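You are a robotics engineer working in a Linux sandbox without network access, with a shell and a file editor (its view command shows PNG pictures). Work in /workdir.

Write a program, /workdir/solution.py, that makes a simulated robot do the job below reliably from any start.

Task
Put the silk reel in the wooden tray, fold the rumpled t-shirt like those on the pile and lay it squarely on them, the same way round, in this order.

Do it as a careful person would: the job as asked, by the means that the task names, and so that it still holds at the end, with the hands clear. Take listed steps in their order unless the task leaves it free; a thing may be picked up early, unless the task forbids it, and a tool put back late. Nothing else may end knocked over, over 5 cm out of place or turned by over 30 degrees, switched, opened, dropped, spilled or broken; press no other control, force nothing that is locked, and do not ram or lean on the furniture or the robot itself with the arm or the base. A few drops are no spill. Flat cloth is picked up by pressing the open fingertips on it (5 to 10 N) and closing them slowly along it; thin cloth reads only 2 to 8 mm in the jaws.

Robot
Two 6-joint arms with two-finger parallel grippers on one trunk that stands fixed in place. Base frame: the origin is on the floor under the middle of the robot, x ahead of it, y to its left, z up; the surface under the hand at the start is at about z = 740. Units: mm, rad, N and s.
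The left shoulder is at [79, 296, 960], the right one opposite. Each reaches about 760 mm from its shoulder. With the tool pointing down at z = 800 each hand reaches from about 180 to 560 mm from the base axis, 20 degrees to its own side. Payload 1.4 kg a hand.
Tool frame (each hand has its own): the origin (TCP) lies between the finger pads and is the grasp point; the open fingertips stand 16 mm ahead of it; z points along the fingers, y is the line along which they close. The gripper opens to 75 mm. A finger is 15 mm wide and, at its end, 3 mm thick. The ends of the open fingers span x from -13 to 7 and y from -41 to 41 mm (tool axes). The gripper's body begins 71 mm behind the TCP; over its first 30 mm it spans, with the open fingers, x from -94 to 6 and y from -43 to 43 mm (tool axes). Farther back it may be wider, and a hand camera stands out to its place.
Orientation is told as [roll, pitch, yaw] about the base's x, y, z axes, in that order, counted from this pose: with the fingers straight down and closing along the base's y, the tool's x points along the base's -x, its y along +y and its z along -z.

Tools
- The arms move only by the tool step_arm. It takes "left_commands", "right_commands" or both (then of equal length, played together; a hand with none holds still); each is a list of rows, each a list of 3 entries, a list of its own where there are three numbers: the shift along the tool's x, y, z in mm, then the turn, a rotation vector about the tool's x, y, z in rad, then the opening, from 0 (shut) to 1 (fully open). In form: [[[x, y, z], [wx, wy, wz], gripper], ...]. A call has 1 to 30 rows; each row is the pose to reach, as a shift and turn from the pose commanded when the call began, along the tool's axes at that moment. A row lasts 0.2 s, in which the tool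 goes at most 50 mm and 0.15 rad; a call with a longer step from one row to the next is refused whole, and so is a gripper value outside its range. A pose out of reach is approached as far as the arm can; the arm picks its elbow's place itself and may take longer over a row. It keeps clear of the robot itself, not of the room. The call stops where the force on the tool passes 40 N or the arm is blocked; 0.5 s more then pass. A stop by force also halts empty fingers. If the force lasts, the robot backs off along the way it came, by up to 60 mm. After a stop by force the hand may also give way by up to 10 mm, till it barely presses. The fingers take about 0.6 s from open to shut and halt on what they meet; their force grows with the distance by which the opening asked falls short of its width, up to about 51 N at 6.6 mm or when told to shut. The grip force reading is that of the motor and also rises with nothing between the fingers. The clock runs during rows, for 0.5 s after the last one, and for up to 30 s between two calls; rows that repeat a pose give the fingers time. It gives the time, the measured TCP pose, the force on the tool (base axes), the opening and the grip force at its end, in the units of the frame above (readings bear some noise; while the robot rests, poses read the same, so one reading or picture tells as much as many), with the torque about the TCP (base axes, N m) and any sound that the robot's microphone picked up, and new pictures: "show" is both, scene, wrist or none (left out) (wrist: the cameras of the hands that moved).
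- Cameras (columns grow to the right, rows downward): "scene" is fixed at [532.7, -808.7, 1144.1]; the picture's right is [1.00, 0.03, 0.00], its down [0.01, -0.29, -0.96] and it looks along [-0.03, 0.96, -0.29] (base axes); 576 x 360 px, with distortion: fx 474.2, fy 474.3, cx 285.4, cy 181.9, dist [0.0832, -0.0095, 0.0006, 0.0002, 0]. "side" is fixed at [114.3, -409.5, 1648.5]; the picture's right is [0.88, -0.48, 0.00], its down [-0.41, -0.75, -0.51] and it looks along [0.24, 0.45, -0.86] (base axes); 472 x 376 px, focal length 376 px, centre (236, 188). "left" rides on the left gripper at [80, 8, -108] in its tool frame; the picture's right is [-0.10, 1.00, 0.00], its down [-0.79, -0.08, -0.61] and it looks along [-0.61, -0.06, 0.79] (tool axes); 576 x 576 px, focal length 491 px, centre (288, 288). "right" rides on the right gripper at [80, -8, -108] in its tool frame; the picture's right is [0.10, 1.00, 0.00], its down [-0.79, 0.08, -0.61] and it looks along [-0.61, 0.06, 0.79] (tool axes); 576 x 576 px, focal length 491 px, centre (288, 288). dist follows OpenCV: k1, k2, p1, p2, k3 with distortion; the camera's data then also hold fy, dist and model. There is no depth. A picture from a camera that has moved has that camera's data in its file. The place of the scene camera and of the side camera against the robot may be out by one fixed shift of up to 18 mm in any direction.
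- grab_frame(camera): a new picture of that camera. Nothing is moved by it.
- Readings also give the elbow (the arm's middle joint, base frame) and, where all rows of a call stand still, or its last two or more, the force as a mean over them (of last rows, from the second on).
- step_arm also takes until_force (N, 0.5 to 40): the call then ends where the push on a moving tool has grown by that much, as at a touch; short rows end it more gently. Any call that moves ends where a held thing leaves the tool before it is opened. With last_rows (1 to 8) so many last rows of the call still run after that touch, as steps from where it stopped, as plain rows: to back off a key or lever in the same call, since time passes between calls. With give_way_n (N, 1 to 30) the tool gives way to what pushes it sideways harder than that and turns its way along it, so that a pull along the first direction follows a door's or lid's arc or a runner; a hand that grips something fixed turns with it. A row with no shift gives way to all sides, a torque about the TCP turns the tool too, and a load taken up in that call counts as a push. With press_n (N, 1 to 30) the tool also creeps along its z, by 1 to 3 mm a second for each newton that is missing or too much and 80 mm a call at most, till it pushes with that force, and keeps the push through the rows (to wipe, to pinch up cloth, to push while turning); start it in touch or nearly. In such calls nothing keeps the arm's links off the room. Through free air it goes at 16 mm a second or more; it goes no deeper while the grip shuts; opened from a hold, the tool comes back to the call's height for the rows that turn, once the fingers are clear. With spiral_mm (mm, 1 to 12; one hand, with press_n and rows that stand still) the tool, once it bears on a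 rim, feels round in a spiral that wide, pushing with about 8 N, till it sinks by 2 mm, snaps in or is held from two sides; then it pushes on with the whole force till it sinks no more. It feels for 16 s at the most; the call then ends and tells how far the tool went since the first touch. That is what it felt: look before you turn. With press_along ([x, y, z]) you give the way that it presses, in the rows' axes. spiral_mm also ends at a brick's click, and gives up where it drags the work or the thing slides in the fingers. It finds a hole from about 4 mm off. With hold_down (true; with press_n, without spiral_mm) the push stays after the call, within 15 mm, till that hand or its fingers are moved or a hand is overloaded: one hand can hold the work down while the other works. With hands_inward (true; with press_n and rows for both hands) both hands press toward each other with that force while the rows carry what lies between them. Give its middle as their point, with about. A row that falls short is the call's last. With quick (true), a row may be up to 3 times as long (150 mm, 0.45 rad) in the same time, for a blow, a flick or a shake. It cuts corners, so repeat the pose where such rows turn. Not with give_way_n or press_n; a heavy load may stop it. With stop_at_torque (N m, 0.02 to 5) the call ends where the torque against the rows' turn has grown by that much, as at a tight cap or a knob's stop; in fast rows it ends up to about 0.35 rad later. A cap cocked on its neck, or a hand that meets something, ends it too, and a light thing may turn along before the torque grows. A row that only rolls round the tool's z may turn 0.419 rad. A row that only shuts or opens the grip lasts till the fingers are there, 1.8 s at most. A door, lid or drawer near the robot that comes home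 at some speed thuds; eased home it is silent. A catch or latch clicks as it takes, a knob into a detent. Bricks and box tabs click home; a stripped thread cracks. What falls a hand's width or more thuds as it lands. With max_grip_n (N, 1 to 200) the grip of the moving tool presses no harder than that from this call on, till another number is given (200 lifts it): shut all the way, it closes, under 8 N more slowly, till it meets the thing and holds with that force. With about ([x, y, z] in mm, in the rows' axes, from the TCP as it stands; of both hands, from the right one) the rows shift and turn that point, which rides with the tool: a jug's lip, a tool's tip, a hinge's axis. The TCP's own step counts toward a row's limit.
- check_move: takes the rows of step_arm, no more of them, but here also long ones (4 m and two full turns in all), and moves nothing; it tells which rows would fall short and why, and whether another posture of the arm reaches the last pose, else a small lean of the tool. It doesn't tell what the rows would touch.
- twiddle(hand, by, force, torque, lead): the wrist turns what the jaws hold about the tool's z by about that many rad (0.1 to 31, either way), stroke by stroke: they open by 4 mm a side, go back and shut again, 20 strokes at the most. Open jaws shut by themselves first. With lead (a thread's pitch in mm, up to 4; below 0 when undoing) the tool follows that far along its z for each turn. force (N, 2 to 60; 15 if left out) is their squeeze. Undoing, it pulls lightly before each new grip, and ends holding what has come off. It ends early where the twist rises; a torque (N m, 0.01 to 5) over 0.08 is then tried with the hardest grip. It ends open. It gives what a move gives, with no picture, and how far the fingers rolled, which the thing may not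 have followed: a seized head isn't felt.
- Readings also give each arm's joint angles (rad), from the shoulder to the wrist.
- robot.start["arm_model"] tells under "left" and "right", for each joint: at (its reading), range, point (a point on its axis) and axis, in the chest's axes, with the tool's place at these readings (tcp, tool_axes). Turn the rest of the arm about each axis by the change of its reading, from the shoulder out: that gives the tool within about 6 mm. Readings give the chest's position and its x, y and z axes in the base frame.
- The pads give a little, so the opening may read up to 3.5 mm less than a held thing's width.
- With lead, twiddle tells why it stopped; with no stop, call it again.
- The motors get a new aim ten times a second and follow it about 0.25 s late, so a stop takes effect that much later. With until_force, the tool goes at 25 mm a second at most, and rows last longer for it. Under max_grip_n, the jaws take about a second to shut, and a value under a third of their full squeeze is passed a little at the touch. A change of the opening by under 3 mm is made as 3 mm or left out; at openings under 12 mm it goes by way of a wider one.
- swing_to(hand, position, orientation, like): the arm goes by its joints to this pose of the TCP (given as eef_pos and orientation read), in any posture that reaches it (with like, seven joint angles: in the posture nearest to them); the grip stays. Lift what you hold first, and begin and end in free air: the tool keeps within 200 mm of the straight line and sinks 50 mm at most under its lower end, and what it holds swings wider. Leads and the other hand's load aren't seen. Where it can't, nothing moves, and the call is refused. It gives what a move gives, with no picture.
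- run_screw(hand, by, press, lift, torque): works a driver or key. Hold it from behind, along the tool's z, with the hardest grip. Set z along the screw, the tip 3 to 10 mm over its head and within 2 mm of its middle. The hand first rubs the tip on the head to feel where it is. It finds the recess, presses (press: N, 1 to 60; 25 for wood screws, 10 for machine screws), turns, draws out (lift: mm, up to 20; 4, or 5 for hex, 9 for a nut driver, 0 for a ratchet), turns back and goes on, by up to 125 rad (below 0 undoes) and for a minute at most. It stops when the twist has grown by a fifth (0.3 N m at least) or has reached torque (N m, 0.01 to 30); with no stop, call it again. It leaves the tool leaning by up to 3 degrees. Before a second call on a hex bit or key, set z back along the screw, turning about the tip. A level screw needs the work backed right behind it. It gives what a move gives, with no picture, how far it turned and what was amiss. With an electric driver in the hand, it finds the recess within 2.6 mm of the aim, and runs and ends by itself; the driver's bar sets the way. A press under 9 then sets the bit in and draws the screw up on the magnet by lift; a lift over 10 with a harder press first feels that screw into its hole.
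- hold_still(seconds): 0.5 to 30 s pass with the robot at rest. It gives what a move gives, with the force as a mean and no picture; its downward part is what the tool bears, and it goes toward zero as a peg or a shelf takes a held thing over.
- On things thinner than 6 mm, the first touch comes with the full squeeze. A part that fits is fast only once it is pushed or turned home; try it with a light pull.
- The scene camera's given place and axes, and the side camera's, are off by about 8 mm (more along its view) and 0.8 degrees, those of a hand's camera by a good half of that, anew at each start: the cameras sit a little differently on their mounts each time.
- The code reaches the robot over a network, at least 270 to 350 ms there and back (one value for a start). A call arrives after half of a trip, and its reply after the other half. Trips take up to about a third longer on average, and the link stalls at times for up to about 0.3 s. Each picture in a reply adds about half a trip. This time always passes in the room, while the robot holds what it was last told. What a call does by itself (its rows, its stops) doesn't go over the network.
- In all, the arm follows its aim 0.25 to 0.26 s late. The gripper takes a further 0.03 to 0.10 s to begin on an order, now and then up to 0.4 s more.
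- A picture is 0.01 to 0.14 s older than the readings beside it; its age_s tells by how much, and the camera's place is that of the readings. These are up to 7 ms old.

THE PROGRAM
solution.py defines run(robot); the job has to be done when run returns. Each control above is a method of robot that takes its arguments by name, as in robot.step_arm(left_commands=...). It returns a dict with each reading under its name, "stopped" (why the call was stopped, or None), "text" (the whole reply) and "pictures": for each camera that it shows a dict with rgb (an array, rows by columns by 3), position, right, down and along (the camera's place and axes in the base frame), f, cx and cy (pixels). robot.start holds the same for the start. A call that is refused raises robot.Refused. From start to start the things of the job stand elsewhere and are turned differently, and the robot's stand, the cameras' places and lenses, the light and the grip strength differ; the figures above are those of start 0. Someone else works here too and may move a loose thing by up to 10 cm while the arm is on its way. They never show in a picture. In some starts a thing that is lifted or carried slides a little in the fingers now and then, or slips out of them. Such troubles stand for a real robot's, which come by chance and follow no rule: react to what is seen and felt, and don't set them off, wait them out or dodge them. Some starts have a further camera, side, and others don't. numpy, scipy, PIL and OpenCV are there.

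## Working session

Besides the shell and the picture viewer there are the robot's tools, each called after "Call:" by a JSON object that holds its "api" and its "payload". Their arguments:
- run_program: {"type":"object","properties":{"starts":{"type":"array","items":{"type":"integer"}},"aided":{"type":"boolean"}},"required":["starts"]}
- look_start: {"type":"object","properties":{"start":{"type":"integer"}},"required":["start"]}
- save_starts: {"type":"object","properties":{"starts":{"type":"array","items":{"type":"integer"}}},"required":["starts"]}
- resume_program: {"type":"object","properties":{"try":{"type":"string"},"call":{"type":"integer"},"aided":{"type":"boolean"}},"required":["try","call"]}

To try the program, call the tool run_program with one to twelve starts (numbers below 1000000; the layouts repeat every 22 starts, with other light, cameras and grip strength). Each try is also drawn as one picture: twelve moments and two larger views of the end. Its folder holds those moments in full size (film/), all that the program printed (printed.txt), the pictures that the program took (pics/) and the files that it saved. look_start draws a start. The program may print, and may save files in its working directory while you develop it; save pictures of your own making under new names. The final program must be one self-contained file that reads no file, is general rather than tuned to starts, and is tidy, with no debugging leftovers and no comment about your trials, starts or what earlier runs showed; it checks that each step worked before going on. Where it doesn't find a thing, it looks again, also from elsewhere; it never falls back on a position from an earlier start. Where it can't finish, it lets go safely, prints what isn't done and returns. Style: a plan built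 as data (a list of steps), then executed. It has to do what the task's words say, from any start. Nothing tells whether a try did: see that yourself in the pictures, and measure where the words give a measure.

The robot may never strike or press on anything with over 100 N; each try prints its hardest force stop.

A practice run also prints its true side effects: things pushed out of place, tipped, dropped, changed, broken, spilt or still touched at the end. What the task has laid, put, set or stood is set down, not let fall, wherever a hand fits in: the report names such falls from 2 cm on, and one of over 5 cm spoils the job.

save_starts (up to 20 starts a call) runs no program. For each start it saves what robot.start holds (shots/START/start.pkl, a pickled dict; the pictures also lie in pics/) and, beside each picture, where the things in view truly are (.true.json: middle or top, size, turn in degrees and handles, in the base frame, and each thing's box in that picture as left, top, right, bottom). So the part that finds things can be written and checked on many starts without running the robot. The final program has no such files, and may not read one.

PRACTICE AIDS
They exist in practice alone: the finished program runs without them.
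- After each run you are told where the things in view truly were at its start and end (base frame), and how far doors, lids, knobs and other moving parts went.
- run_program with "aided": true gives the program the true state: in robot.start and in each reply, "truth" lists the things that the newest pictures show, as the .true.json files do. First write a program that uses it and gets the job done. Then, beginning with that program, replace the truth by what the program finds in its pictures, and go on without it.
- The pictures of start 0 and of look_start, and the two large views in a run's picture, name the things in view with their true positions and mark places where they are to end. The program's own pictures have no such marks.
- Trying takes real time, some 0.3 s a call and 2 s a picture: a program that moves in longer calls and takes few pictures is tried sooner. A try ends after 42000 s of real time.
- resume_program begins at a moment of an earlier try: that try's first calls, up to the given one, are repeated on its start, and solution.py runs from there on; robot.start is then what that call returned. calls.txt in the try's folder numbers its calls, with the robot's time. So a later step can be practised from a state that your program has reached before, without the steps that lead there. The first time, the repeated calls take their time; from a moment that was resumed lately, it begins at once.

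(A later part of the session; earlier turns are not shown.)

```bash
cd /workdir/dev; cat src/20_views* src/30_calib* src/40_rig* src/50_map*
```

```text
# ---------------------------------------------------------------- pictures

CLEAR_OF_GRIPPER = [(0, 0), (575, 0), (575, 290), (450, 165), (385, 165), (385, 380),
                    (205, 380), (205, 165), (130, 165), (0, 300)]
Colours = namedtuple("Colours", "table cloth wood red")


def classify(rgb):
    """Sorts the pixels by colour into green table, yellow cloth, brown wood and red."""
    r, g, b = cv2.split(cv2.GaussianBlur(rgb, (0, 0), 1.0).astype(np.float32) + 4)
    redness, yellowness = np.log(r / g), np.log(g / b)
    glaring = (g > 245) & (r > 245) & (yellowness > 0.04)
    return Colours(table=(redness < -0.07) & (yellowness < 0.2),
                   cloth=(redness > -0.1) & (yellowness > np.maximum(0.18, 0.1 + 1.25 * redness)) | glaring,
                   wood=(redness > 0.16) & (redness < 0.7) & (yellowness > 0.03) & (yellowness < 1.15 * redness),
                   red=(redness > 0.42) & (yellowness < 0.6 * redness))


class View:
    """A picture from a hand's camera, with the arm's readings at that moment."""

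    def __init__(self, arm, picture, reading):
        self.arm, self.rgb = arm, picture["rgb"]
        self.K = np.array([[picture["f"], 0, picture["cx"] - 0.5], [0, picture["f"], picture["cy"] - 0.5], [0, 0, 1]])
        self.q = inverse(arm.hand, reading)
        self.torques = weight_torques(arm.hand, self.q)
        axes = np.column_stack([picture["right"], picture["down"], picture["along"]])
        self.mount = Pose(reading.R.T @ (picture["position"] - reading.p), reading.R.T @ axes)
        self.camera = self.camera_with(arm.errors)

    def camera_with(self, errors):
        tool = forward(self.arm.hand, bent(self.q, self.torques, errors))[0]
        mount = remounted(self.mount, errors)
        return Pose(tool.p + tool.R @ mount.p, tool.R @ mount.R)

    def rays(self, pixels):
        pixels = np.asarray(pixels, float).reshape(-1, 2)
        return np.column_stack([pixels, np.ones(len(pixels))]) @ np.linalg.inv(self.K).T

    def to_plane(self, pixels, h=0.0):
        """Where the pixels lie if they show something h mm over the table."""
        d = self.rays(pixels) @ self.camera.R.T
        return self.camera.p[:2] + d[:, :2] * ((TABLE_Z + h - self.camera.p[2]) / np.minimum(d[:, 2:], -1e-3))

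    def project(self, points):
        u = (np.asarray(points, float).reshape(-1, 3) - self.camera.p) @ self.camera.R @ self.K.T
        return u[:, :2] / np.maximum(u[:, 2:], 1e-3)

    def homography(self, origin, step, h=0.0):
        """From a grid over the table (columns along x, rows along y) to the picture."""
        c = self.camera.p
        return self.K @ self.camera.R.T @ np.array([[step, 0, origin[0] - c[0]], [0, step, origin[1] - c[1]],
                                                    [0, 0, TABLE_Z + h - c[2]]])

    def warp(self, image, origin, size, step, h=0.0):
        return cv2.warpPerspective(image, self.homography(origin, step, h), size,
                                   flags=cv2.WARP_INVERSE_MAP | cv2.INTER_LINEAR)

    def depths(self, h=0.0):
        """For each pixel, how far ahead of the camera the level h mm over the table lies."""
        a = self.camera.R[2] @ np.linalg.inv(self.K)
        rows, columns = np.ogrid[:self.rgb.shape[0], :self.rgb.shape[1]]
        slope = np.minimum(a[0] * columns + a[1] * rows + a[2], -1e-3)
        return ((TABLE_Z + h - self.camera.p[2]) / slope).astype(np.float32)


# ---------------------------------------------------------------- self-calibration
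# An arm's errors: six joint offsets, the give of three joints under the arm's weight,
# and the shift and turn of the camera on its mount.

ERROR_SPREAD = np.array([.008, .008, .008, .04, .04, .04, .001, .001, .003, 4, 4, 6, .005, .005, .005])
USUAL_ERRORS = np.array([0, 0, 0, 0, 0, 0, .0005, .0005, .008, 0, 0, 0, 0, 0, 0])
FINGER_POINTS = np.array([[4.2, -39.4, 16.0], [4.2, 39.4, 16.0]]) - TIP


def remounted(mount, errors):
    return Pose(mount.p + errors[9:12], Rotation.from_rotvec(errors[12:15]).as_matrix() @ mount.R)


def find_fingers(views):
    """The open fingers are the colourless part of all pictures: their points, and the mask beside them."""
    colour = np.mean([np.ptp(cv2.GaussianBlur(v.rgb, (0, 0), 0.8), axis=2) for v in views], axis=0)
    expected = (FINGER_POINTS - views[0].mount.p) @ views[0].mount.R @ views[0].K.T
    clear = np.zeros(colour.shape, np.uint8)
    cv2.fillPoly(clear, [np.array(CLEAR_OF_GRIPPER)], 1)
    found = []
    for (u, v), outward in zip((expected[:, :2] / expected[:, 2:]).astype(int), (-1, 1)):
        window = colour[v - 50:v + 70, u - 75:u + 75]
        level = 0.6 * np.percentile(window[80:], 8) + 0.4 * np.percentile(window[:20], 30)
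        dark = cv2.morphologyEx((window < level).astype(np.uint8), cv2.MORPH_OPEN, np.ones((3, 3)))
        labels = cv2.connectedComponents(dark)[1]
        rows, columns = np.nonzero(labels == np.bincount(labels[-1], dark[-1], 1).argmax())
        if not 5 < rows.min() < 95:
            return None, clear
        found.append((u - 75 + columns[rows <= rows.min() + 2].mean(), v - 50.5 + rows.min()))
    if abs(found[1][0] - found[0][0] - 265) > 45:
        return None, clear
    clear[:400] = 1
    for (u, v), outward in zip(found, (-1, 1)):
        outline = [(-10, -8), (8, -8), (55, 52), (260, 250), (-30, 250), (-30, 130), (-22, 30)]
        cv2.fillPoly(clear, [np.array([(u + outward * a, v + b) for a, b in outline], np.int32)], 0)
    return np.array(found), clear


def table_texture(view):
    """The fine grain of the bare table, seen from above at 1 mm a pixel: (grain, mask, origin)."""
    usable = classify(view.rgb).table & (view.arm.clear > 0) & (view.depths() < 560)
    usable = cv2.erode(usable.astype(np.uint8), np.ones((9, 9)))
    if usable.sum() < 3000:
        return None
    places = view.to_plane(np.argwhere(usable)[::50, ::-1])
    origin = np.floor(places.min(axis=0)) - 30
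    size = tuple(int(s) for s in places.max(axis=0) + 30 - origin)
    mask = (view.warp(usable.astype(np.float32), origin, size, 1.0) > 0.99).astype(np.float32)
    shade = view.warp(np.log(view.rgb.mean(axis=2, dtype=np.float32) + 8), origin, size, 1.0) * mask
    fine, coarse = (cv2.GaussianBlur(shade, (0, 0), s) / (cv2.GaussianBlur(mask, (0, 0), s) + 1e-6) for s in (1.2, 4))
    return np.clip(fine - coarse, -0.04, 0.04) * mask, mask.astype(np.uint8), origin


def find_patch(patch, texture, place, radius):
    """Where a patch lies in a table texture, within the radius of a place, or None."""
    grain, mask, origin = texture
    half = patch.shape[0] // 2
    x, y = (place - origin).astype(int)
    if not (0 <= x < mask.shape[1] and 0 <= y < mask.shape[0] and mask[y, x]):
        return None
    x0, y0 = max(x - half - radius, 0), max(y - half - radius, 0)
    score = cv2.matchTemplate(grain[y0:y + half + radius + 1, x0:x + half + radius + 1], patch, cv2.TM_CCORR_NORMED)
    _, best, _, (u, v) = cv2.minMaxLoc(score)
    if best < 0.55 or u in (0, score.shape[1] - 1) or v in (0, score.shape[0] - 1):
        return None
    fine = [0.5 * (a - c) / min(a - 2 * b + c, -1e-6) for a, b, c in (score[v, u - 1:u + 2], score[v - 1:v + 2, u])]
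    score[max(v - 5, 0):v + 6, max(u - 5, 0):u + 6] = 0
    return origin + [x0 + half + u, y0 + half + v] + fine if score.max() < 0.85 * best else None


def match_table(views, radius, half=24):
    """Pairs of rays from two views that meet on one mark of the table: rows of (view, ray, view, ray)."""
    textures = [(i, t) for i, t in enumerate(map(table_texture, views)) if t is not None]
    pairs = []
    for i, (grain, mask, origin) in textures:
        inside = cv2.erode(mask, np.ones((2 * half - 7, 2 * half - 7)))
        marks = cv2.goodFeaturesToTrack(grain, 30, 0.05, 25, mask=inside, blockSize=25)
        for x, y in [] if marks is None else marks[:, 0].astype(int):
            patch, place = grain[y - half:y + half + 1, x - half:x + half + 1], origin + [x, y]
            for j, texture in textures:
                again = find_patch(patch, texture, place, radius) if j != i else None
                if again is not None:
                    pairs.append([i, *views[i].rays(views[i].project(at_height(place, 0)))[0],
                                  j, *views[j].rays(views[j].project(at_height(again, 0)))[0]])
    return np.array(pairs).reshape(-1, 8)


def calibrate(arms, views):
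    """Fits both arms' errors so that all views agree about the table. Returns how many matches agree."""
    own = {hand: [v for v in views if v.arm is arms[hand]] for hand in HANDS}
    fingers = {}
    for hand in HANDS:
        fingers[hand], arms[hand].clear = find_fingers(own[hand])

    def errors_of(x):
        return dict(zip(HANDS, USUAL_ERRORS + x.reshape(2, -1) * ERROR_SPREAD))

    def gaps(x, pairs):
        errors = errors_of(x)
        cameras = [v.camera_with(errors[v.arm.hand]) for v in views]
        p, R = np.array([c.p for c in cameras]), np.array([c.R for c in cameras])
        hits = []
        for half in (pairs[:, :4], pairs[:, 4:]):
            index = half[:, 0].astype(int)
            d = np.einsum("nij,nj->ni", R[index], half[:, 1:])
            hits.append(p[index, :2] + d[:, :2] * (TABLE_Z - p[index, 2:]) / d[:, 2:])
        return hits[0] - hits[1]

    def priors(x):
        terms = [x]
        for hand, errors in errors_of(x).items():
            for view in own[hand][:2]:
                true_tip = forward(hand, bent(view.q, view.torques, errors))[0].p
                terms.append((true_tip - forward(hand, view.q)[0].p) / 6)
            if fingers[hand] is not None:
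                mount = remounted(own[hand][0].mount, errors)
                seen = (FINGER_POINTS - mount.p) @ mount.R @ own[hand][0].K.T
                terms.append((seen[:, :2] / seen[:, 2:] - fingers[hand]).ravel() / 1.5)
        return np.concatenate(terms)

    x = ((np.array([arms[hand].errors for hand in HANDS]) - USUAL_ERRORS) / ERROR_SPREAD).ravel()
    for radius, scales in ((60, (30, 10, 5, 3)), (20, (3, 3))):
        pairs = match_table(views, radius)
        for scale in scales:
            weights = 1 / np.hypot(1, np.linalg.norm(gaps(x, pairs), axis=1, keepdims=True) / scale)
            weights /= 2 * np.sqrt(1 + len(pairs) / 80)
            x = least_squares(lambda y: np.r_[(gaps(y, pairs) * weights).ravel(), priors(y)], x, max_nfev=3).x
        for hand, errors in errors_of(x).items():
            arms[hand].errors = errors
        for view in views:
            view.camera = view.camera_with(view.arm.errors)
    return int(np.sum(np.linalg.norm(gaps(x, pairs), axis=1) < 4))


# ---------------------------------------------------------------- moving the arms

ROW_TIME, ROW_SHIFT, ROW_TURN = 0.2, 46.0, 0.135
JOINT_STIFFNESS = np.array([80.0, 80.0, 80.0, 10.0, 10.0, 10.0])        # N m per rad
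JOINT_FRICTION = np.array([0.004, 0.013, 0.008, 0.007, 0.006, 0.006])   # by which a joint trails its command, in rad


class Arm:
    """What is known of one arm: its errors, the angles q that it should read, and those that it was told."""

    def __init__(self, hand, q, opening):
        self.hand, self.opening = hand, opening
        self.errors, self.clear = USUAL_ERRORS.copy(), None
        self.rest_at(q)

    def rest_at(self, q):
        self.q = self.told = q
        tip = self.true_pose(q)
        yaw, tilt = angles_of(tip.R)
        self.goal = Goal(tip.p, q[0] + wrap(yaw - q[0]), tilt, LOOK)

    def true_pose(self, q):
        return forward(self.hand, bent(q, weight_torques(self.hand, q), self.errors))[0]

    def leading(self, path):
        """The commands for a path: they run ahead of it by as much as friction holds the joints back."""
        lead, commands = np.clip(self.told - self.q, -JOINT_FRICTION, JOINT_FRICTION), []
        for before, q in zip([self.q, *path], path):
            lead = np.clip(lead + 1.5 * (q - before), -JOINT_FRICTION, JOINT_FRICTION)
            commands.append(q + lead)
        return commands

    def pressing(self, force):
        """The command that presses the fingertips straight down where they are."""
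        tip, origins, frames = forward(self.hand, self.q)
        torques = load_torques(origins, frames, tip.p, force)
        return self.q + torques / JOINT_STIFFNESS + JOINT_FRICTION * np.tanh(torques / 0.1)

    def rows(self, commands, openings):
        start, poses = forward(self.hand, self.told)[0], forward(self.hand, np.array(commands))[0]
        shifts = (poses.p - poses.R @ TIP - start.p + start.R @ TIP) @ start.R
        return [[shift.tolist(), turn.tolist(), float(opening / OPEN)]
                for shift, turn, opening in zip(shifts, rotvec(start.R.T @ poses.R), openings)]


class Rig:
    """Both arms, moved together along planned paths."""

    def __init__(self, robot):
        self.robot, self.reply = robot, robot.start
        self.arms = {hand: Arm(hand, inverse(hand, self.reading(hand)), OPEN if self.width(hand) > 40 else 0.0)
                     for hand in HANDS}

    def reading(self, hand):
        R = Rotation.from_euler("xyz", self.reply[hand + "_orientation"]).as_matrix() @ DOWN
        return Pose(np.array(self.reply[hand + "_eef_pos"]) + R @ TIP, R)

    def pose(self, hand):
        """Where the fingertips truly are."""
        return self.arms[hand].true_pose(inverse(hand, self.reading(hand)))

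    def width(self, hand):
        return self.reply[hand + "_gripper_width"]

    def views(self):
        pictures = self.reply.get("pictures") or {}
        return [View(self.arms[hand], pictures[hand], self.reading(hand)) for hand in HANDS if hand in pictures]

    def restart(self, hands=HANDS):
        """Sets the commands to where the hands are, so that shifts count from a known pose."""
        for hand in hands:
            pose = self.reading(hand)
            self.arms[hand].rest_at(inverse(hand, pose))
            try:
                self.reply = self.robot.swing_to(hand=hand, position=(pose.p - pose.R @ TIP).tolist(),
                                                 orientation=Rotation.from_matrix(pose.R @ DOWN).as_euler("xyz").tolist())
            except self.robot.Refused:
                continue

    def play(self, commands, openings=None, **options):
        """Runs one call, with a row for each command. Raises Stopped if it is cut short."""
        for hand, track in commands.items():
            arm = self.arms[hand]
            widths = (openings or {}).get(hand, [arm.opening] * len(track))
            options[hand + "_commands"] = arm.rows(track, widths)
            arm.told, arm.opening = track[-1], widths[-1]
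        self.reply = self.robot.step_arm(**options)
        stopped = self.reply["stopped"] or next((key for key in self.reply if "out of reach" in key), None)
        if stopped:
            self.restart(commands)
            raise Stopped(stopped)

    def in_rows(self, path, speed):
        """The commands of both arms for a path, at steps that fit into a row."""
        knots, needs = {}, []
        for index, (hand, arm) in enumerate(self.arms.items()):
            coarse = [arm.told, *arm.leading(path[:, index])]
            knots[hand] = resampled(coarse, np.arange(len(coarse)), np.linspace(0, len(path), 8 * len(path) + 1))
            tips = forward(hand, knots[hand])[0]
            needs += [np.linalg.norm(np.diff(tips.p - tips.R @ TIP, axis=0), axis=1) / min(speed * ROW_TIME, ROW_SHIFT),
                      np.linalg.norm(rotvec(tips.R[:-1].swapaxes(1, 2) @ tips.R[1:]), axis=1) / ROW_TURN]
        times = np.r_[0, np.cumsum(np.max(needs, axis=0) + 1e-4)]
        rows = np.linspace(0, times[-1], int(times[-1]) + 2)[1:]
        return {hand: resampled(knots[hand], times, rows) for hand in HANDS}

    def in_reach(self, commands):
        count = len(commands["left"])
        picked = np.unique(np.linspace(0, count - 1, min(count, 30)).round().astype(int))
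        rows = {hand + "_commands": arm.rows(commands[hand][picked], [arm.opening] * 30) for hand, arm in self.arms.items()}
        return "fall short" not in self.robot.check_move(**rows)["text"]

    def move(self, *stations, speed=200, way=None, rest=0, show="none", **options):
        """Takes the hands through the stations, each a goal for one hand or both."""
        knots = knots_through(self.arms, stations, way)
        for margin in (0, 12, 28):
            path = smooth_path(self.arms, knots, margin)
            commands = self.in_rows(path, speed)
            if self.in_reach(commands):
                break
        else:
            raise Trouble("the arms find no way")
        count = len(commands["left"])
        rows = np.minimum(np.arange(count + rest), count - 1)
        parts = np.array_split(rows, -(-len(rows) // 30))
        for part in parts:
            self.play({hand: commands[hand][part] for hand in HANDS}, show=show if part is parts[-1] else "none", **options)
        for index, (hand, arm) in enumerate(self.arms.items()):
            arm.q, arm.goal = path[-1, index], knots[hand][-1]

    def set_jaws(self, hands, openings, **options):
        """Steps the jaws through the openings while the hands stand still."""
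        self.play({hand: [self.arms[hand].told] * len(openings) for hand in hands},
                  {hand: openings for hand in hands}, **options)

    def look(self, station):
        """Takes the open hands to the station, through free air, and returns what their cameras show."""
        for hand in station:
            self.arms[hand].opening = OPEN
        self.move(station, speed=230, way=ROAM, rest=1, show="wrist")
        return [view for view in self.views() if view.arm.hand in station]


def viewpoint(hand, radius, inward, height, tilt=0.0, turn=0.0):
    """A goal by its distance from the shoulder and by angles in degrees, mirrored for the two hands."""
    swing = -SIDE[hand] * np.radians(inward)
    place = shoulder(hand)[:2] + radius * direction(swing)
    return Goal(at_height(place, height), swing + SIDE[hand] * np.radians(turn), np.radians(tilt), LOOK)


# ---------------------------------------------------------------- maps of the table

MAP_ORIGIN, MAP_SIZE, MAP_STEP = np.array([100.0, -760.0]), (400, 760), 2.0


def to_cells(xy):
    return (np.asarray(xy, float)[..., :2] - MAP_ORIGIN) / MAP_STEP


def to_places(cells):
    return np.asarray(cells, float) * MAP_STEP + MAP_ORIGIN


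def disc(radius):
    size = 2 * int(round(radius / MAP_STEP)) + 1
    return cv2.getStructuringElement(cv2.MORPH_ELLIPSE, (size, size))


def painted(outline):
    mask = np.zeros(MAP_SIZE[::-1], np.uint8)
    cv2.fillPoly(mask, [np.round(to_cells(outline)).astype(np.int32)], 1)
    return mask


def outlines(mask):
    """The outer outlines of a mask's patches, the largest first."""
    found = cv2.findContours(mask.astype(np.uint8), cv2.RETR_EXTERNAL, cv2.CHAIN_APPROX_NONE)[0]
    return [to_places(c[:, 0]) for c in sorted(found, key=cv2.contourArea, reverse=True)]


def area(outline):
    return cv2.contourArea(np.asarray(outline, np.float32))


class TableMap:
    """Several views merged as seen from above, for things h mm over the table."""

    def __init__(self, views, h=2.0):
        votes = np.zeros(MAP_SIZE[::-1] + (4,), np.float32)
        self.rgb = np.zeros(MAP_SIZE[::-1] + (3,), np.uint8)
        best = np.zeros(MAP_SIZE[::-1], np.float32)
        for view in views:
            depths = view.depths(h)
            weight = view.arm.clear * (depths < 900) * (300 / depths) ** 3
            weight[[0, -1]] = weight[:, [0, -1]] = 0
            layers = np.dstack(classify(view.rgb)) * weight[..., None]
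            seen = view.warp(layers.astype(np.float32), MAP_ORIGIN, MAP_SIZE, MAP_STEP, h)
            votes += seen
            total = seen.sum(axis=2)
            self.rgb[total > best] = view.warp(view.rgb, MAP_ORIGIN, MAP_SIZE, MAP_STEP, h)[total > best]
            best = np.maximum(best, total)
        self.seen = best > 0
        winner = votes.argmax(axis=2)
        self.table, self.cloth, self.wood, self.red = (self.seen & (winner == k) for k in range(4))
```

```bash
cd /workdir/dev; cat harness.py xcommon.py xfold.py
```

```text
# ---- development harness
import os, re, time, pickle, sys
np.set_printoptions(precision=1, suppress=True, linewidth=200)
RUN = os.path.basename(os.getcwd())
_m = re.search(r'start(\d+)', RUN)
START = int(_m.group(1)) if _m else 0
_log = open('log.txt', 'a')
def log(*a):
    print(*a, file=_log, flush=True)
class Tap:
    def __init__(s, robot):
        s.r = robot; s.start = robot.start; s.Refused = robot.Refused; s.n = 0; s.truth = robot.start.get('truth'); s.f = open('rec.pkl', 'wb')
        s.keep('start', {}, robot.start)
    def keep(s, name, k, r):
        c = dict(r); c.pop('text', None)
        c['pictures'] = {n: {**p, 'rgb': cv2.imencode('.png', p['rgb'], [cv2.IMWRITE_PNG_COMPRESSION, 1])[1]} for n, p in (r.get('pictures') or {}).items()}
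        pickle.dump((name, k, c), s.f); s.f.flush()
    def __getattr__(s, name):
        def call(**k):
            t = time.time(); r = getattr(s.r, name)(**k); s.n += 1
            s.keep(name, k, r)
            if name == 'check_move':
                if 'every row' not in r['text']: log(s.n, 'CHECK', r['text'][:300])
                return r
            if r.get('truth'): s.truth = r['truth']
            extra = {a: b for a, b in r.items() if not a.startswith(('left_', 'right_', 'chest', 'taken')) and 'allow a turn' not in a and a not in ('t', 'text', 'truth', 'pictures', 'stopped', 'arm_model', 'stops so far')}
            hs = ' '.join('%s %s w%.1f F%s' % (h[0], np.array(r[h + '_eef_pos']), r[h + '_gripper_width'], np.array(r[h + '_force'])) for h in HANDS if h + '_commands' in k and 0)
            log('#' * (not (r.get('stopped') or extra)) + str(s.n), name, 'real %.0f' % (time.time() - t), 't', r.get('t'), hs, r.get('stopped') or '', extra or '')
            return r
        return call
    def thing(s, name):
        return [t for t in s.truth or [] if t['name'].startswith(name) and 'centre' in t]
    def snap(s, label, cams=('side',)):
        for c in cams:
            if c not in s.start['pictures']: c = 'scene'
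            im = s.grab_frame(camera=c)['pictures'][c]['rgb'][..., ::-1]
            cv2.imwrite('s_%03d_%s_%s.jpg' % (s.n, label, c), im)
        for t in s.thing('rumpled'): log('#TRUTH', label, re.sub(r'\.0|[ \']', '', str({k: v for k, v in t.items() if k not in ('name', 'box')})))
def save_map(tap, m, label, lines=(), points=()):
    im = np.ascontiguousarray(m.rgb[..., ::-1])
    for l in lines: cv2.polylines(im, [np.round(to_cells(l)).astype(np.int32)], True, (255, 0, 255), 1)
    for p in points: cv2.drawMarker(im, tuple(int(v) for v in np.round(to_cells(p))), (255, 0, 0), 0, 8, 1)
    cv2.imwrite('m_%03d_%s.png' % (tap.n, label), im.transpose(1, 0, 2)[::-1, ::-1])

_smooth = smooth_path
def smooth_path(arms, knots, margin=0.0):
    q = _smooth(arms, knots, margin); d = np.abs(np.diff(np.concatenate([[[arms[h].q for h in HANDS]], q]), axis=0))
    if d.max() > 0.7: log('   JUMP %.2f' % d.max(), np.unravel_index(d.argmax(), d.shape), len(q), (q[:, np.unravel_index(d.argmax(), d.shape)[1]][:, [0, 4, 5]].T * 57).round().astype(int).tolist())
    return q
import json

SURVEY = [((230, -8, 195, -15, 0), (230, -15, 195, -15, 0)), ((300, 0, 250, 0, 0), (300, -10, 250, 0, 0)),
          ((400, 10, 150, 0, 40),) * 2, ((400, 10, 150, 0, -40),) * 2, ((480, 20, 180, 15, 0),) * 2,
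          ((320, 33, 245, 0, 0),) * 2, ((230, 35, 195, -15, 0),) * 2]
def gaze(rig, poses):
    views = []
    for l, r in poses: views += rig.look({'left': viewpoint('left', *l), 'right': viewpoint('right', *r)})
    return views
def survey(rig):
    views = rig.views()
    rig.restart()
    views += gaze(rig, SURVEY)
    log('matches', calibrate(rig.arms, views))
    pickle.dump({h: (a.errors, a.clear) for h, a in rig.arms.items()}, open('cal.pkl', 'wb'))
    return views
def corner_near(outline, p, reach=35, arm=14):
    a, b = np.roll(outline, arm, 0) - outline, np.roll(outline, -arm, 0) - outline
    cosine = (a * b).sum(1) / np.linalg.norm(a, axis=1) / np.linalg.norm(b, axis=1)
    convex = (a[:, 0] * b[:, 1] - a[:, 1] * b[:, 0]) > 0
    i = np.argmax(np.where((np.linalg.norm(outline - p[:2], axis=1) < reach) & convex, cosine, -2))
    n = len(outline)
    return outline[i], unit(outline[(i + 22) % n] - outline[(i + 3) % n]), unit(outline[(i - 22) % n] - outline[(i - 3) % n])
def walk(outline, p, step, length):
    i = np.argmin(np.linalg.norm(outline - p, axis=1)); pts = outline[(i + step * np.arange(300)) % len(outline)]
    j = np.argmax(np.linalg.norm(pts - p, axis=1) >= length)
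    return pts[j], unit(pts[j] - pts[max(j - 25, 0)])


def lifted(station, h, slack=None):
    return {k: g._replace(p=g.p + [0, 0, h], slack=slack or g.slack) for k, g in station.items()}
def where(rig, label, hands=HANDS):
    log('  ', label, *['%s off %s ang %s w %.1f' % (h[0], rig.pose(h).p - rig.arms[h].goal.p, np.degrees(angles_of(rig.pose(h).R)).round(), rig.width(h)) for h in hands])
def strain(rig, station):
    knots = {h: [station[h]] for h in HANDS}
    q = smooth_path(rig.arms, {h: [station[h]] * 6 for h in HANDS})[-1:]
    return float(np.sum(shortcomings(rig.arms, q, {h: Goal(*map(np.array, zip(*knots[h]))) for h in HANDS}, 0) ** 2))
def pinch(rig, station, opening=32, force=7, top=8.0, label='pressed'):
    for h in station: rig.arms[h].opening = opening[h] if isinstance(opening, dict) else opening
    rig.move(lifted(station, 90), way=ROAM)
    rig.move(lifted(station, top + 6), speed=150)
    rig.move(station, speed=100)
    rows = {h: [rig.arms[h].told + (rig.arms[h].pressing(force) - rig.arms[h].told) * s for s in [.2, .4, .6, .8, 1, 1]] for h in station}
    rig.play(rows)
    where(rig, 'touch ' + label, station)
    n = int(max(rig.arms[h].opening for h in station) - 16 + 7) // 8
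    rig.play({h: [rig.arms[h].told] * (n + 1) for h in station}, {h: list(np.linspace(rig.arms[h].opening, 16, n + 1)[1:]) + [0] for h in station})
    where(rig, label, station)
def release(rig, hands, opening=26, up=70):
    rig.set_jaws(hands, [opening])
    rig.move(lifted({h: rig.arms[h].goal for h in hands}, up, CARRY), speed=150)
STRIP = [((480, 20, 180, 15, 0),) * 2, ((400, 25, 200, 0, 0),) * 2, ((290, 35, 215, -8, 0),) * 2]
PILE = [((300, 0, 240, 0, 0), (300, -10, 240, 0, 0)), ((300, 0, 240, 0, 0), (420, -10, 200, 5, 0))]
def strip_place(near, obstacles):
    """The middle and the heading of the strip that keep it clear of the other things and suit both arms."""
    free = cv2.distanceTransform(1 - obstacles, cv2.DIST_L2, 5) * MAP_STEP
    rim = np.array([(a, u) for a in np.linspace(-225, 225, 10) for u in (-100, 0, 110)])
    found = []
    for angle in -SIDE[near] * np.radians(np.arange(0, 41, 5)):
        along, across = direction(angle), direction(angle + np.pi / 2)
        for middle in np.mgrid[400:521:10, -160:161:10].reshape(2, -1).T:
            cells = to_cells(middle + rim @ [along, across]).astype(int)
            inner = middle - 188 * along - SIDE[near] * 110 * across
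            outer = middle + 180 * along - SIDE[near] * 110 * across
            arm = unit(outer - shoulder(OTHER[near])[:2])
            gap = abs((inner - shoulder(OTHER[near])[:2]) @ [arm[1], -arm[0]])
            far = reach(OTHER[near], middle + 180 * along + SIDE[near] * 110 * across)
            hem = (middle + rim @ [along, across])[:, 0].min()
            found.append((crowding(free[cells[:, 1], cells[:, 0]].min(), 50, 12) + crowding(gap, 215, 45) + crowding(inner[0], 250, 15)
                          + crowding(-far, -600, 60) + crowding(hem, 215, 15) + (angle / 0.35) ** 2, angle, middle))
    cost, angle, middle = min(found, key=lambda f: f[0])
    log('strip place', near, 'cost %.1f' % cost, middle, np.degrees(angle))
    return middle, angle
def true_obstacles(tap):
    mask = np.zeros(MAP_SIZE[::-1], np.uint8)
    T = json.load(open('/workdir/dev/layouts.json'))[str(START % 22)]
    pile, tray = np.array(T['folded']['centre'][:2]), np.array(T['wooden']['centre'][:2])
    mask |= painted(pile + np.array([(-115, -95), (115, -95), (115, 95), (-115, 95)]))
    cv2.circle(mask, tuple(int(v) for v in to_cells(tray)), 40, 1, -1)
    return mask, pile
def shot(tap, views, label, box=(140, 680, -330, 270)):
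    cv2.imwrite('o_%03d_%s.jpg' % (tap.n, label), ortho(views, *box, grid=100))
def ortho(views,x0,x1,y0,y1,step=1.0,h=2.0,grid=50):
    size=(int((x1-x0)/step),int((y1-y0)/step));acc=np.zeros(size[::-1]+(3,),'f4');W=np.zeros(size[::-1],'f4')
    for v in views:
        d=v.depths(h);w=cv2.distanceTransform(np.pad(v.arm.clear[1:-1,1:-1],1),cv2.DIST_L2,3).clip(0,40)/40*(300/d)**4
        w=v.warp(w.astype('f4'),(x0,y0),size,step,h)**2;acc+=v.warp(v.rgb,(x0,y0),size,step,h)*w[...,None];W+=w
    im=(acc/(W[...,None]+1e-12)).astype('u1')[...,::-1].transpose(1,0,2)[::-1,::-1].copy()
    if grid:
        for x in range(int(np.ceil(x0/grid)*grid),x1,grid):
            r=int((x1-x)/step)-1;im[r,::4]=255;cv2.putText(im,str(x),(2,r-2),0,.4,(255,255,255))
        for y in range(int(np.ceil(y0/grid)*grid),y1,grid):
            c=int((y1-y)/step)-1;im[::4,c]=255;cv2.putText(im,str(y),(c+2,12),0,.4,(255,255,255))
    return im
def watch(hand, xy, h=210, tilt=-18, level=0, turn=0):
    """A goal from which the camera has the place in the clear middle of its picture."""
    yaw = azimuth(hand, xy) + SIDE[hand] * np.radians(turn); R = attitude(yaw, np.radians(tilt))
    camera, ray = R @ [82, 0, -124], R @ [-0.468, 0, 0.899]
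    spot = camera + ray * (h - level + camera[2]) / -ray[2]
    return Goal(at_height(np.asarray(xy) - spot[:2], h), yaw, np.radians(tilt), LOOK)
def extent(out, origin, angle):
    L = (out - origin) @ np.array([direction(angle), direction(angle + np.pi / 2)]).T
    lo, hi = L[:, 0].min(), L[:, 0].max()
    return L, 'a %.0f..%.0f ' % (lo, hi) + ' '.join('[%.0f %.0f]' % (s.min(), s.max()) for s in (L[np.abs(L[:, 0] - a) < 5, 1] for a in np.linspace(lo + 25, hi - 50, 4)))
def make_strip(tap, rig, span=372, pu=102, th=180, tu=130, closing=(24, 16, 0)):
    T = tap.thing('rumpled')[0]; c = np.array(T['own_corners'])
    obstacles, pile = true_obstacles(tap)
    views = survey(rig); m = TableMap(views)
    out = min(outlines(m.cloth)[:2], key=lambda o: norm(o.mean(0) - T['centre'][:2]))
    tipc, e1, e2 = corner_near(out, c[2])
    edge, _ = walk(out, tipc, 1 if e1[0] > e2[0] else -1, 192 - (pu - 92) * 1.1)
    axis = heading(edge - tipc) - np.radians(57.7)
    p, hem, seam = corner_near(out, c[1])
    if hem[0] > seam[0]: hem, seam = seam, hem
    top, low = Goal(at_height(edge - 18 * direction(axis), 0), axis, 0, LEVEL), Goal(at_height(p + (156 - pu) * hem + 35 * seam, 0), heading(seam), 0, LEVEL)
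    save_map(tap, m, 'start', [out], [top.p, low.p])
    costs = {near: strain(rig, {near: low, OTHER[near]: top}) for near in HANDS}; log('points', top.p, low.p, costs)
    near = 'left' if costs['left'] < costs['right'] + 3 else 'right'; far = OTHER[near]
    middle, angle = strip_place(near, obstacles); along, across = direction(angle), direction(angle + np.pi / 2)
    def line(u, h, s=span): return {far: Goal(at_height(middle + s / 2 * along + u * across, h), angle, 0, CARRY), near: Goal(at_height(middle - s / 2 * along + u * across, h), angle, 0, CARRY)}
    station = {near: low, far: top}
    pinch(rig, station, 32, closing)
    rig.move(lifted(station, 110, CARRY), line(-20, 270, span - 20), line(-50, 375), rest=2, speed=160); where(rig, 'hang')
    rig.move(line(-90, 350), line(-50, 295), line(tu - 60 - (180 - th) * .5, 235), line(tu, th), speed=120); where(rig, 'turn')
    rig.move(line(min(tu - 50, 70), min(th, 175)), line(-20, 90), line(-80, 28), line(-96, 8), speed=120); where(rig, 'down')
    release(rig, HANDS)
    return middle, angle, pile
def cloth_near(tap, views, place, label, h=8):
    shot(tap, views, label, (int(place[0]) - 270, int(place[0]) + 270, int(place[1]) - 270, int(place[1]) + 270))
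    m = TableMap(views, h)
    return m, min([o for o in outlines(m.cloth) if area(o) > 15000], key=lambda o: norm(o.mean(0) - place))
class Frame:
    def __init__(s, c, phi): s.c, s.phi = np.array(c, float), phi; s.M = np.array([direction(phi), direction(phi + np.pi / 2)])
    def at(s, a, u): return s.c + np.array([a, u]) @ s.M
    def of(s, p): return (np.asarray(p)[..., :2] - s.c) @ s.M.T
def facing(hand, xy, closing, bias=0.0):
    """The yaw nearest to the arm's own heading at which the jaws close along a direction."""
    az = azimuth(hand, xy) + bias; return az + wrap(2 * (closing - np.pi / 2 - az)) / 2
def fold_over(rig, station, normal, line, opening, h_end, rise=.65, speed=110):
    stations = []
    for s in np.linspace(0, np.pi, 7)[1:]:
        st = {}
        for k, g in station.items():
            rho = line - g.p[:2] @ normal; r = rho - opening / 2
            shift = rho - r * np.cos(s) - 10 * s / np.pi
            st[k] = g._replace(p=at_height(g.p[:2] + shift * normal, rise * r * np.sin(s) + 8 + (h_end - 8) * s / np.pi), slack=CARRY)
        stations.append(st)
    rig.move(lifted(station, 16, CARRY), *stations, speed=speed); where(rig, 'folded')
def let_go(rig, hands, normal, sweep=30, opening=28):
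    rig.set_jaws(hands, [opening])
    st = {k: rig.arms[k].goal._replace(p=rig.arms[k].goal.p + [*(normal * sweep), 6]) for k in hands}
    rig.move(st, lifted(st, 70), speed=120)
def eye(k, p, level=0): return watch(k, p, 210 + level * .6, tilt=float(np.clip((reach(k, p) - 520) / 8, -18, 12)), level=level)
def scan(rig, F, *pairs, level=0):
    views = []
    for a, b in pairs: views += rig.look({'left': eye('left', F.at(*a), level), 'right': eye('right', F.at(*b), level)})
    return views
def corner_goal(hand, F, corner, ends, sides, angle, inset, bias=0.0, h=0):
    """A pinch at a corner; ends and sides are the outward signs along and across."""
    t = np.radians(angle); out = np.array([ends * np.cos(t), sides * np.sin(t)])
    off = {0: (inset, 12), 90: (14, inset), 45: (inset * .7 + 5, inset * .7 + 5)}[angle]
    xy = F.at(corner[0] - ends * off[0], corner[1] - sides * off[1])
    return Goal(at_height(xy, h), facing(hand, xy, heading(out @ F.M), bias), 0.1, LEVEL)
def end_corners(L, ends, back):
    top = (ends * L[:, 0]).max(); sel = L[np.abs(ends * L[:, 0] - top + back) < 10, 1]
    return {k: (ends * (ends * L[np.abs(L[:, 1] - u - SIDE[k] * 16) < 5, 0]).max(), u) for k, u in (('left', sel.min()), ('right', sel.max()))}

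FOOTPRINT = np.array([(200, 105), (150, 105), (100, 105), (50, 105), (0, 105), (-50, 105), (-100, 105), (-160, 105), (-222, 105), (-222, 0), (-222, -160),
                      (-160, -160), (-100, -160), (-40, -160), (10, -190), (50, -215), (92, -245), (135, -190), (175, -140), (222, -57), (222, 57)])
def strip_place(rig, obstacles):
    free = cv2.distanceTransform(1 - obstacles, cv2.DIST_L2, 5) * MAP_STEP - cv2.distanceTransform(obstacles, cv2.DIST_L2, 5) * MAP_STEP
    frames = [Frame(c, np.radians(phi)) for phi in range(-175, -70, 10) for c in np.mgrid[440:561:20, -110:111:20].reshape(2, -1).T]
    cells = to_cells([F.c + FOOTPRINT @ F.M for F in frames]).astype(int).clip(0)
    cost = crowding(free[cells[..., 1], cells[..., 0]].min(axis=1), 25, 8)
    keep = np.argsort(cost)[:max(np.sum(cost < 4), 60)]; frames, cost = [frames[i] for i in keep], cost[keep]
    FREE, LEV = (2, 2, 9, 0.8, 2.0), (1, 1, .15, 0.3, 0.02)
    def G(F, hand, a, u, h, closing=None):
        p = F.at(a, u)
        return Goal(at_height(p, h), azimuth(hand, p) if closing is None else facing(hand, p, F.phi + closing), 0.1, FREE if closing is None else LEV)
    parts = [strains(rig.arms, [{'left': G(F, 'left', *l), 'right': G(F, 'right', *r)} for F in frames]) for l, r in
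             (((-186, -255, 345), (186, -255, 345)), ((-186, 88, 8), (186, 88, 8)), ((-200, -142, 0, np.pi / 2), (88, -230, 0, np.pi / 2)), ((190, -80, 0, 0), (190, 80, 0, 0)), ((265, -80, 130), (265, 80, 130)), ((-45, -80, 0, np.pi / 2), (-45, 80, 0, np.pi / 2)))]
    parts.append(np.array([crowding(F.at(186, -255)[0], 225, 12) for F in frames]))
    i = np.argmin(cost + sum(parts)); log('place', np.degrees(frames[i].phi).round(), frames[i].c, 'cost %.1f' % cost[i], np.array(parts)[:, i], len(frames))
    return frames[i]
def obstacles_true(tap):
    mask, pile = true_obstacles(tap); mask[:, :int(to_cells([150 if pile[0] < 360 else 200, 0])[0])] = 1
    return mask, pile
```

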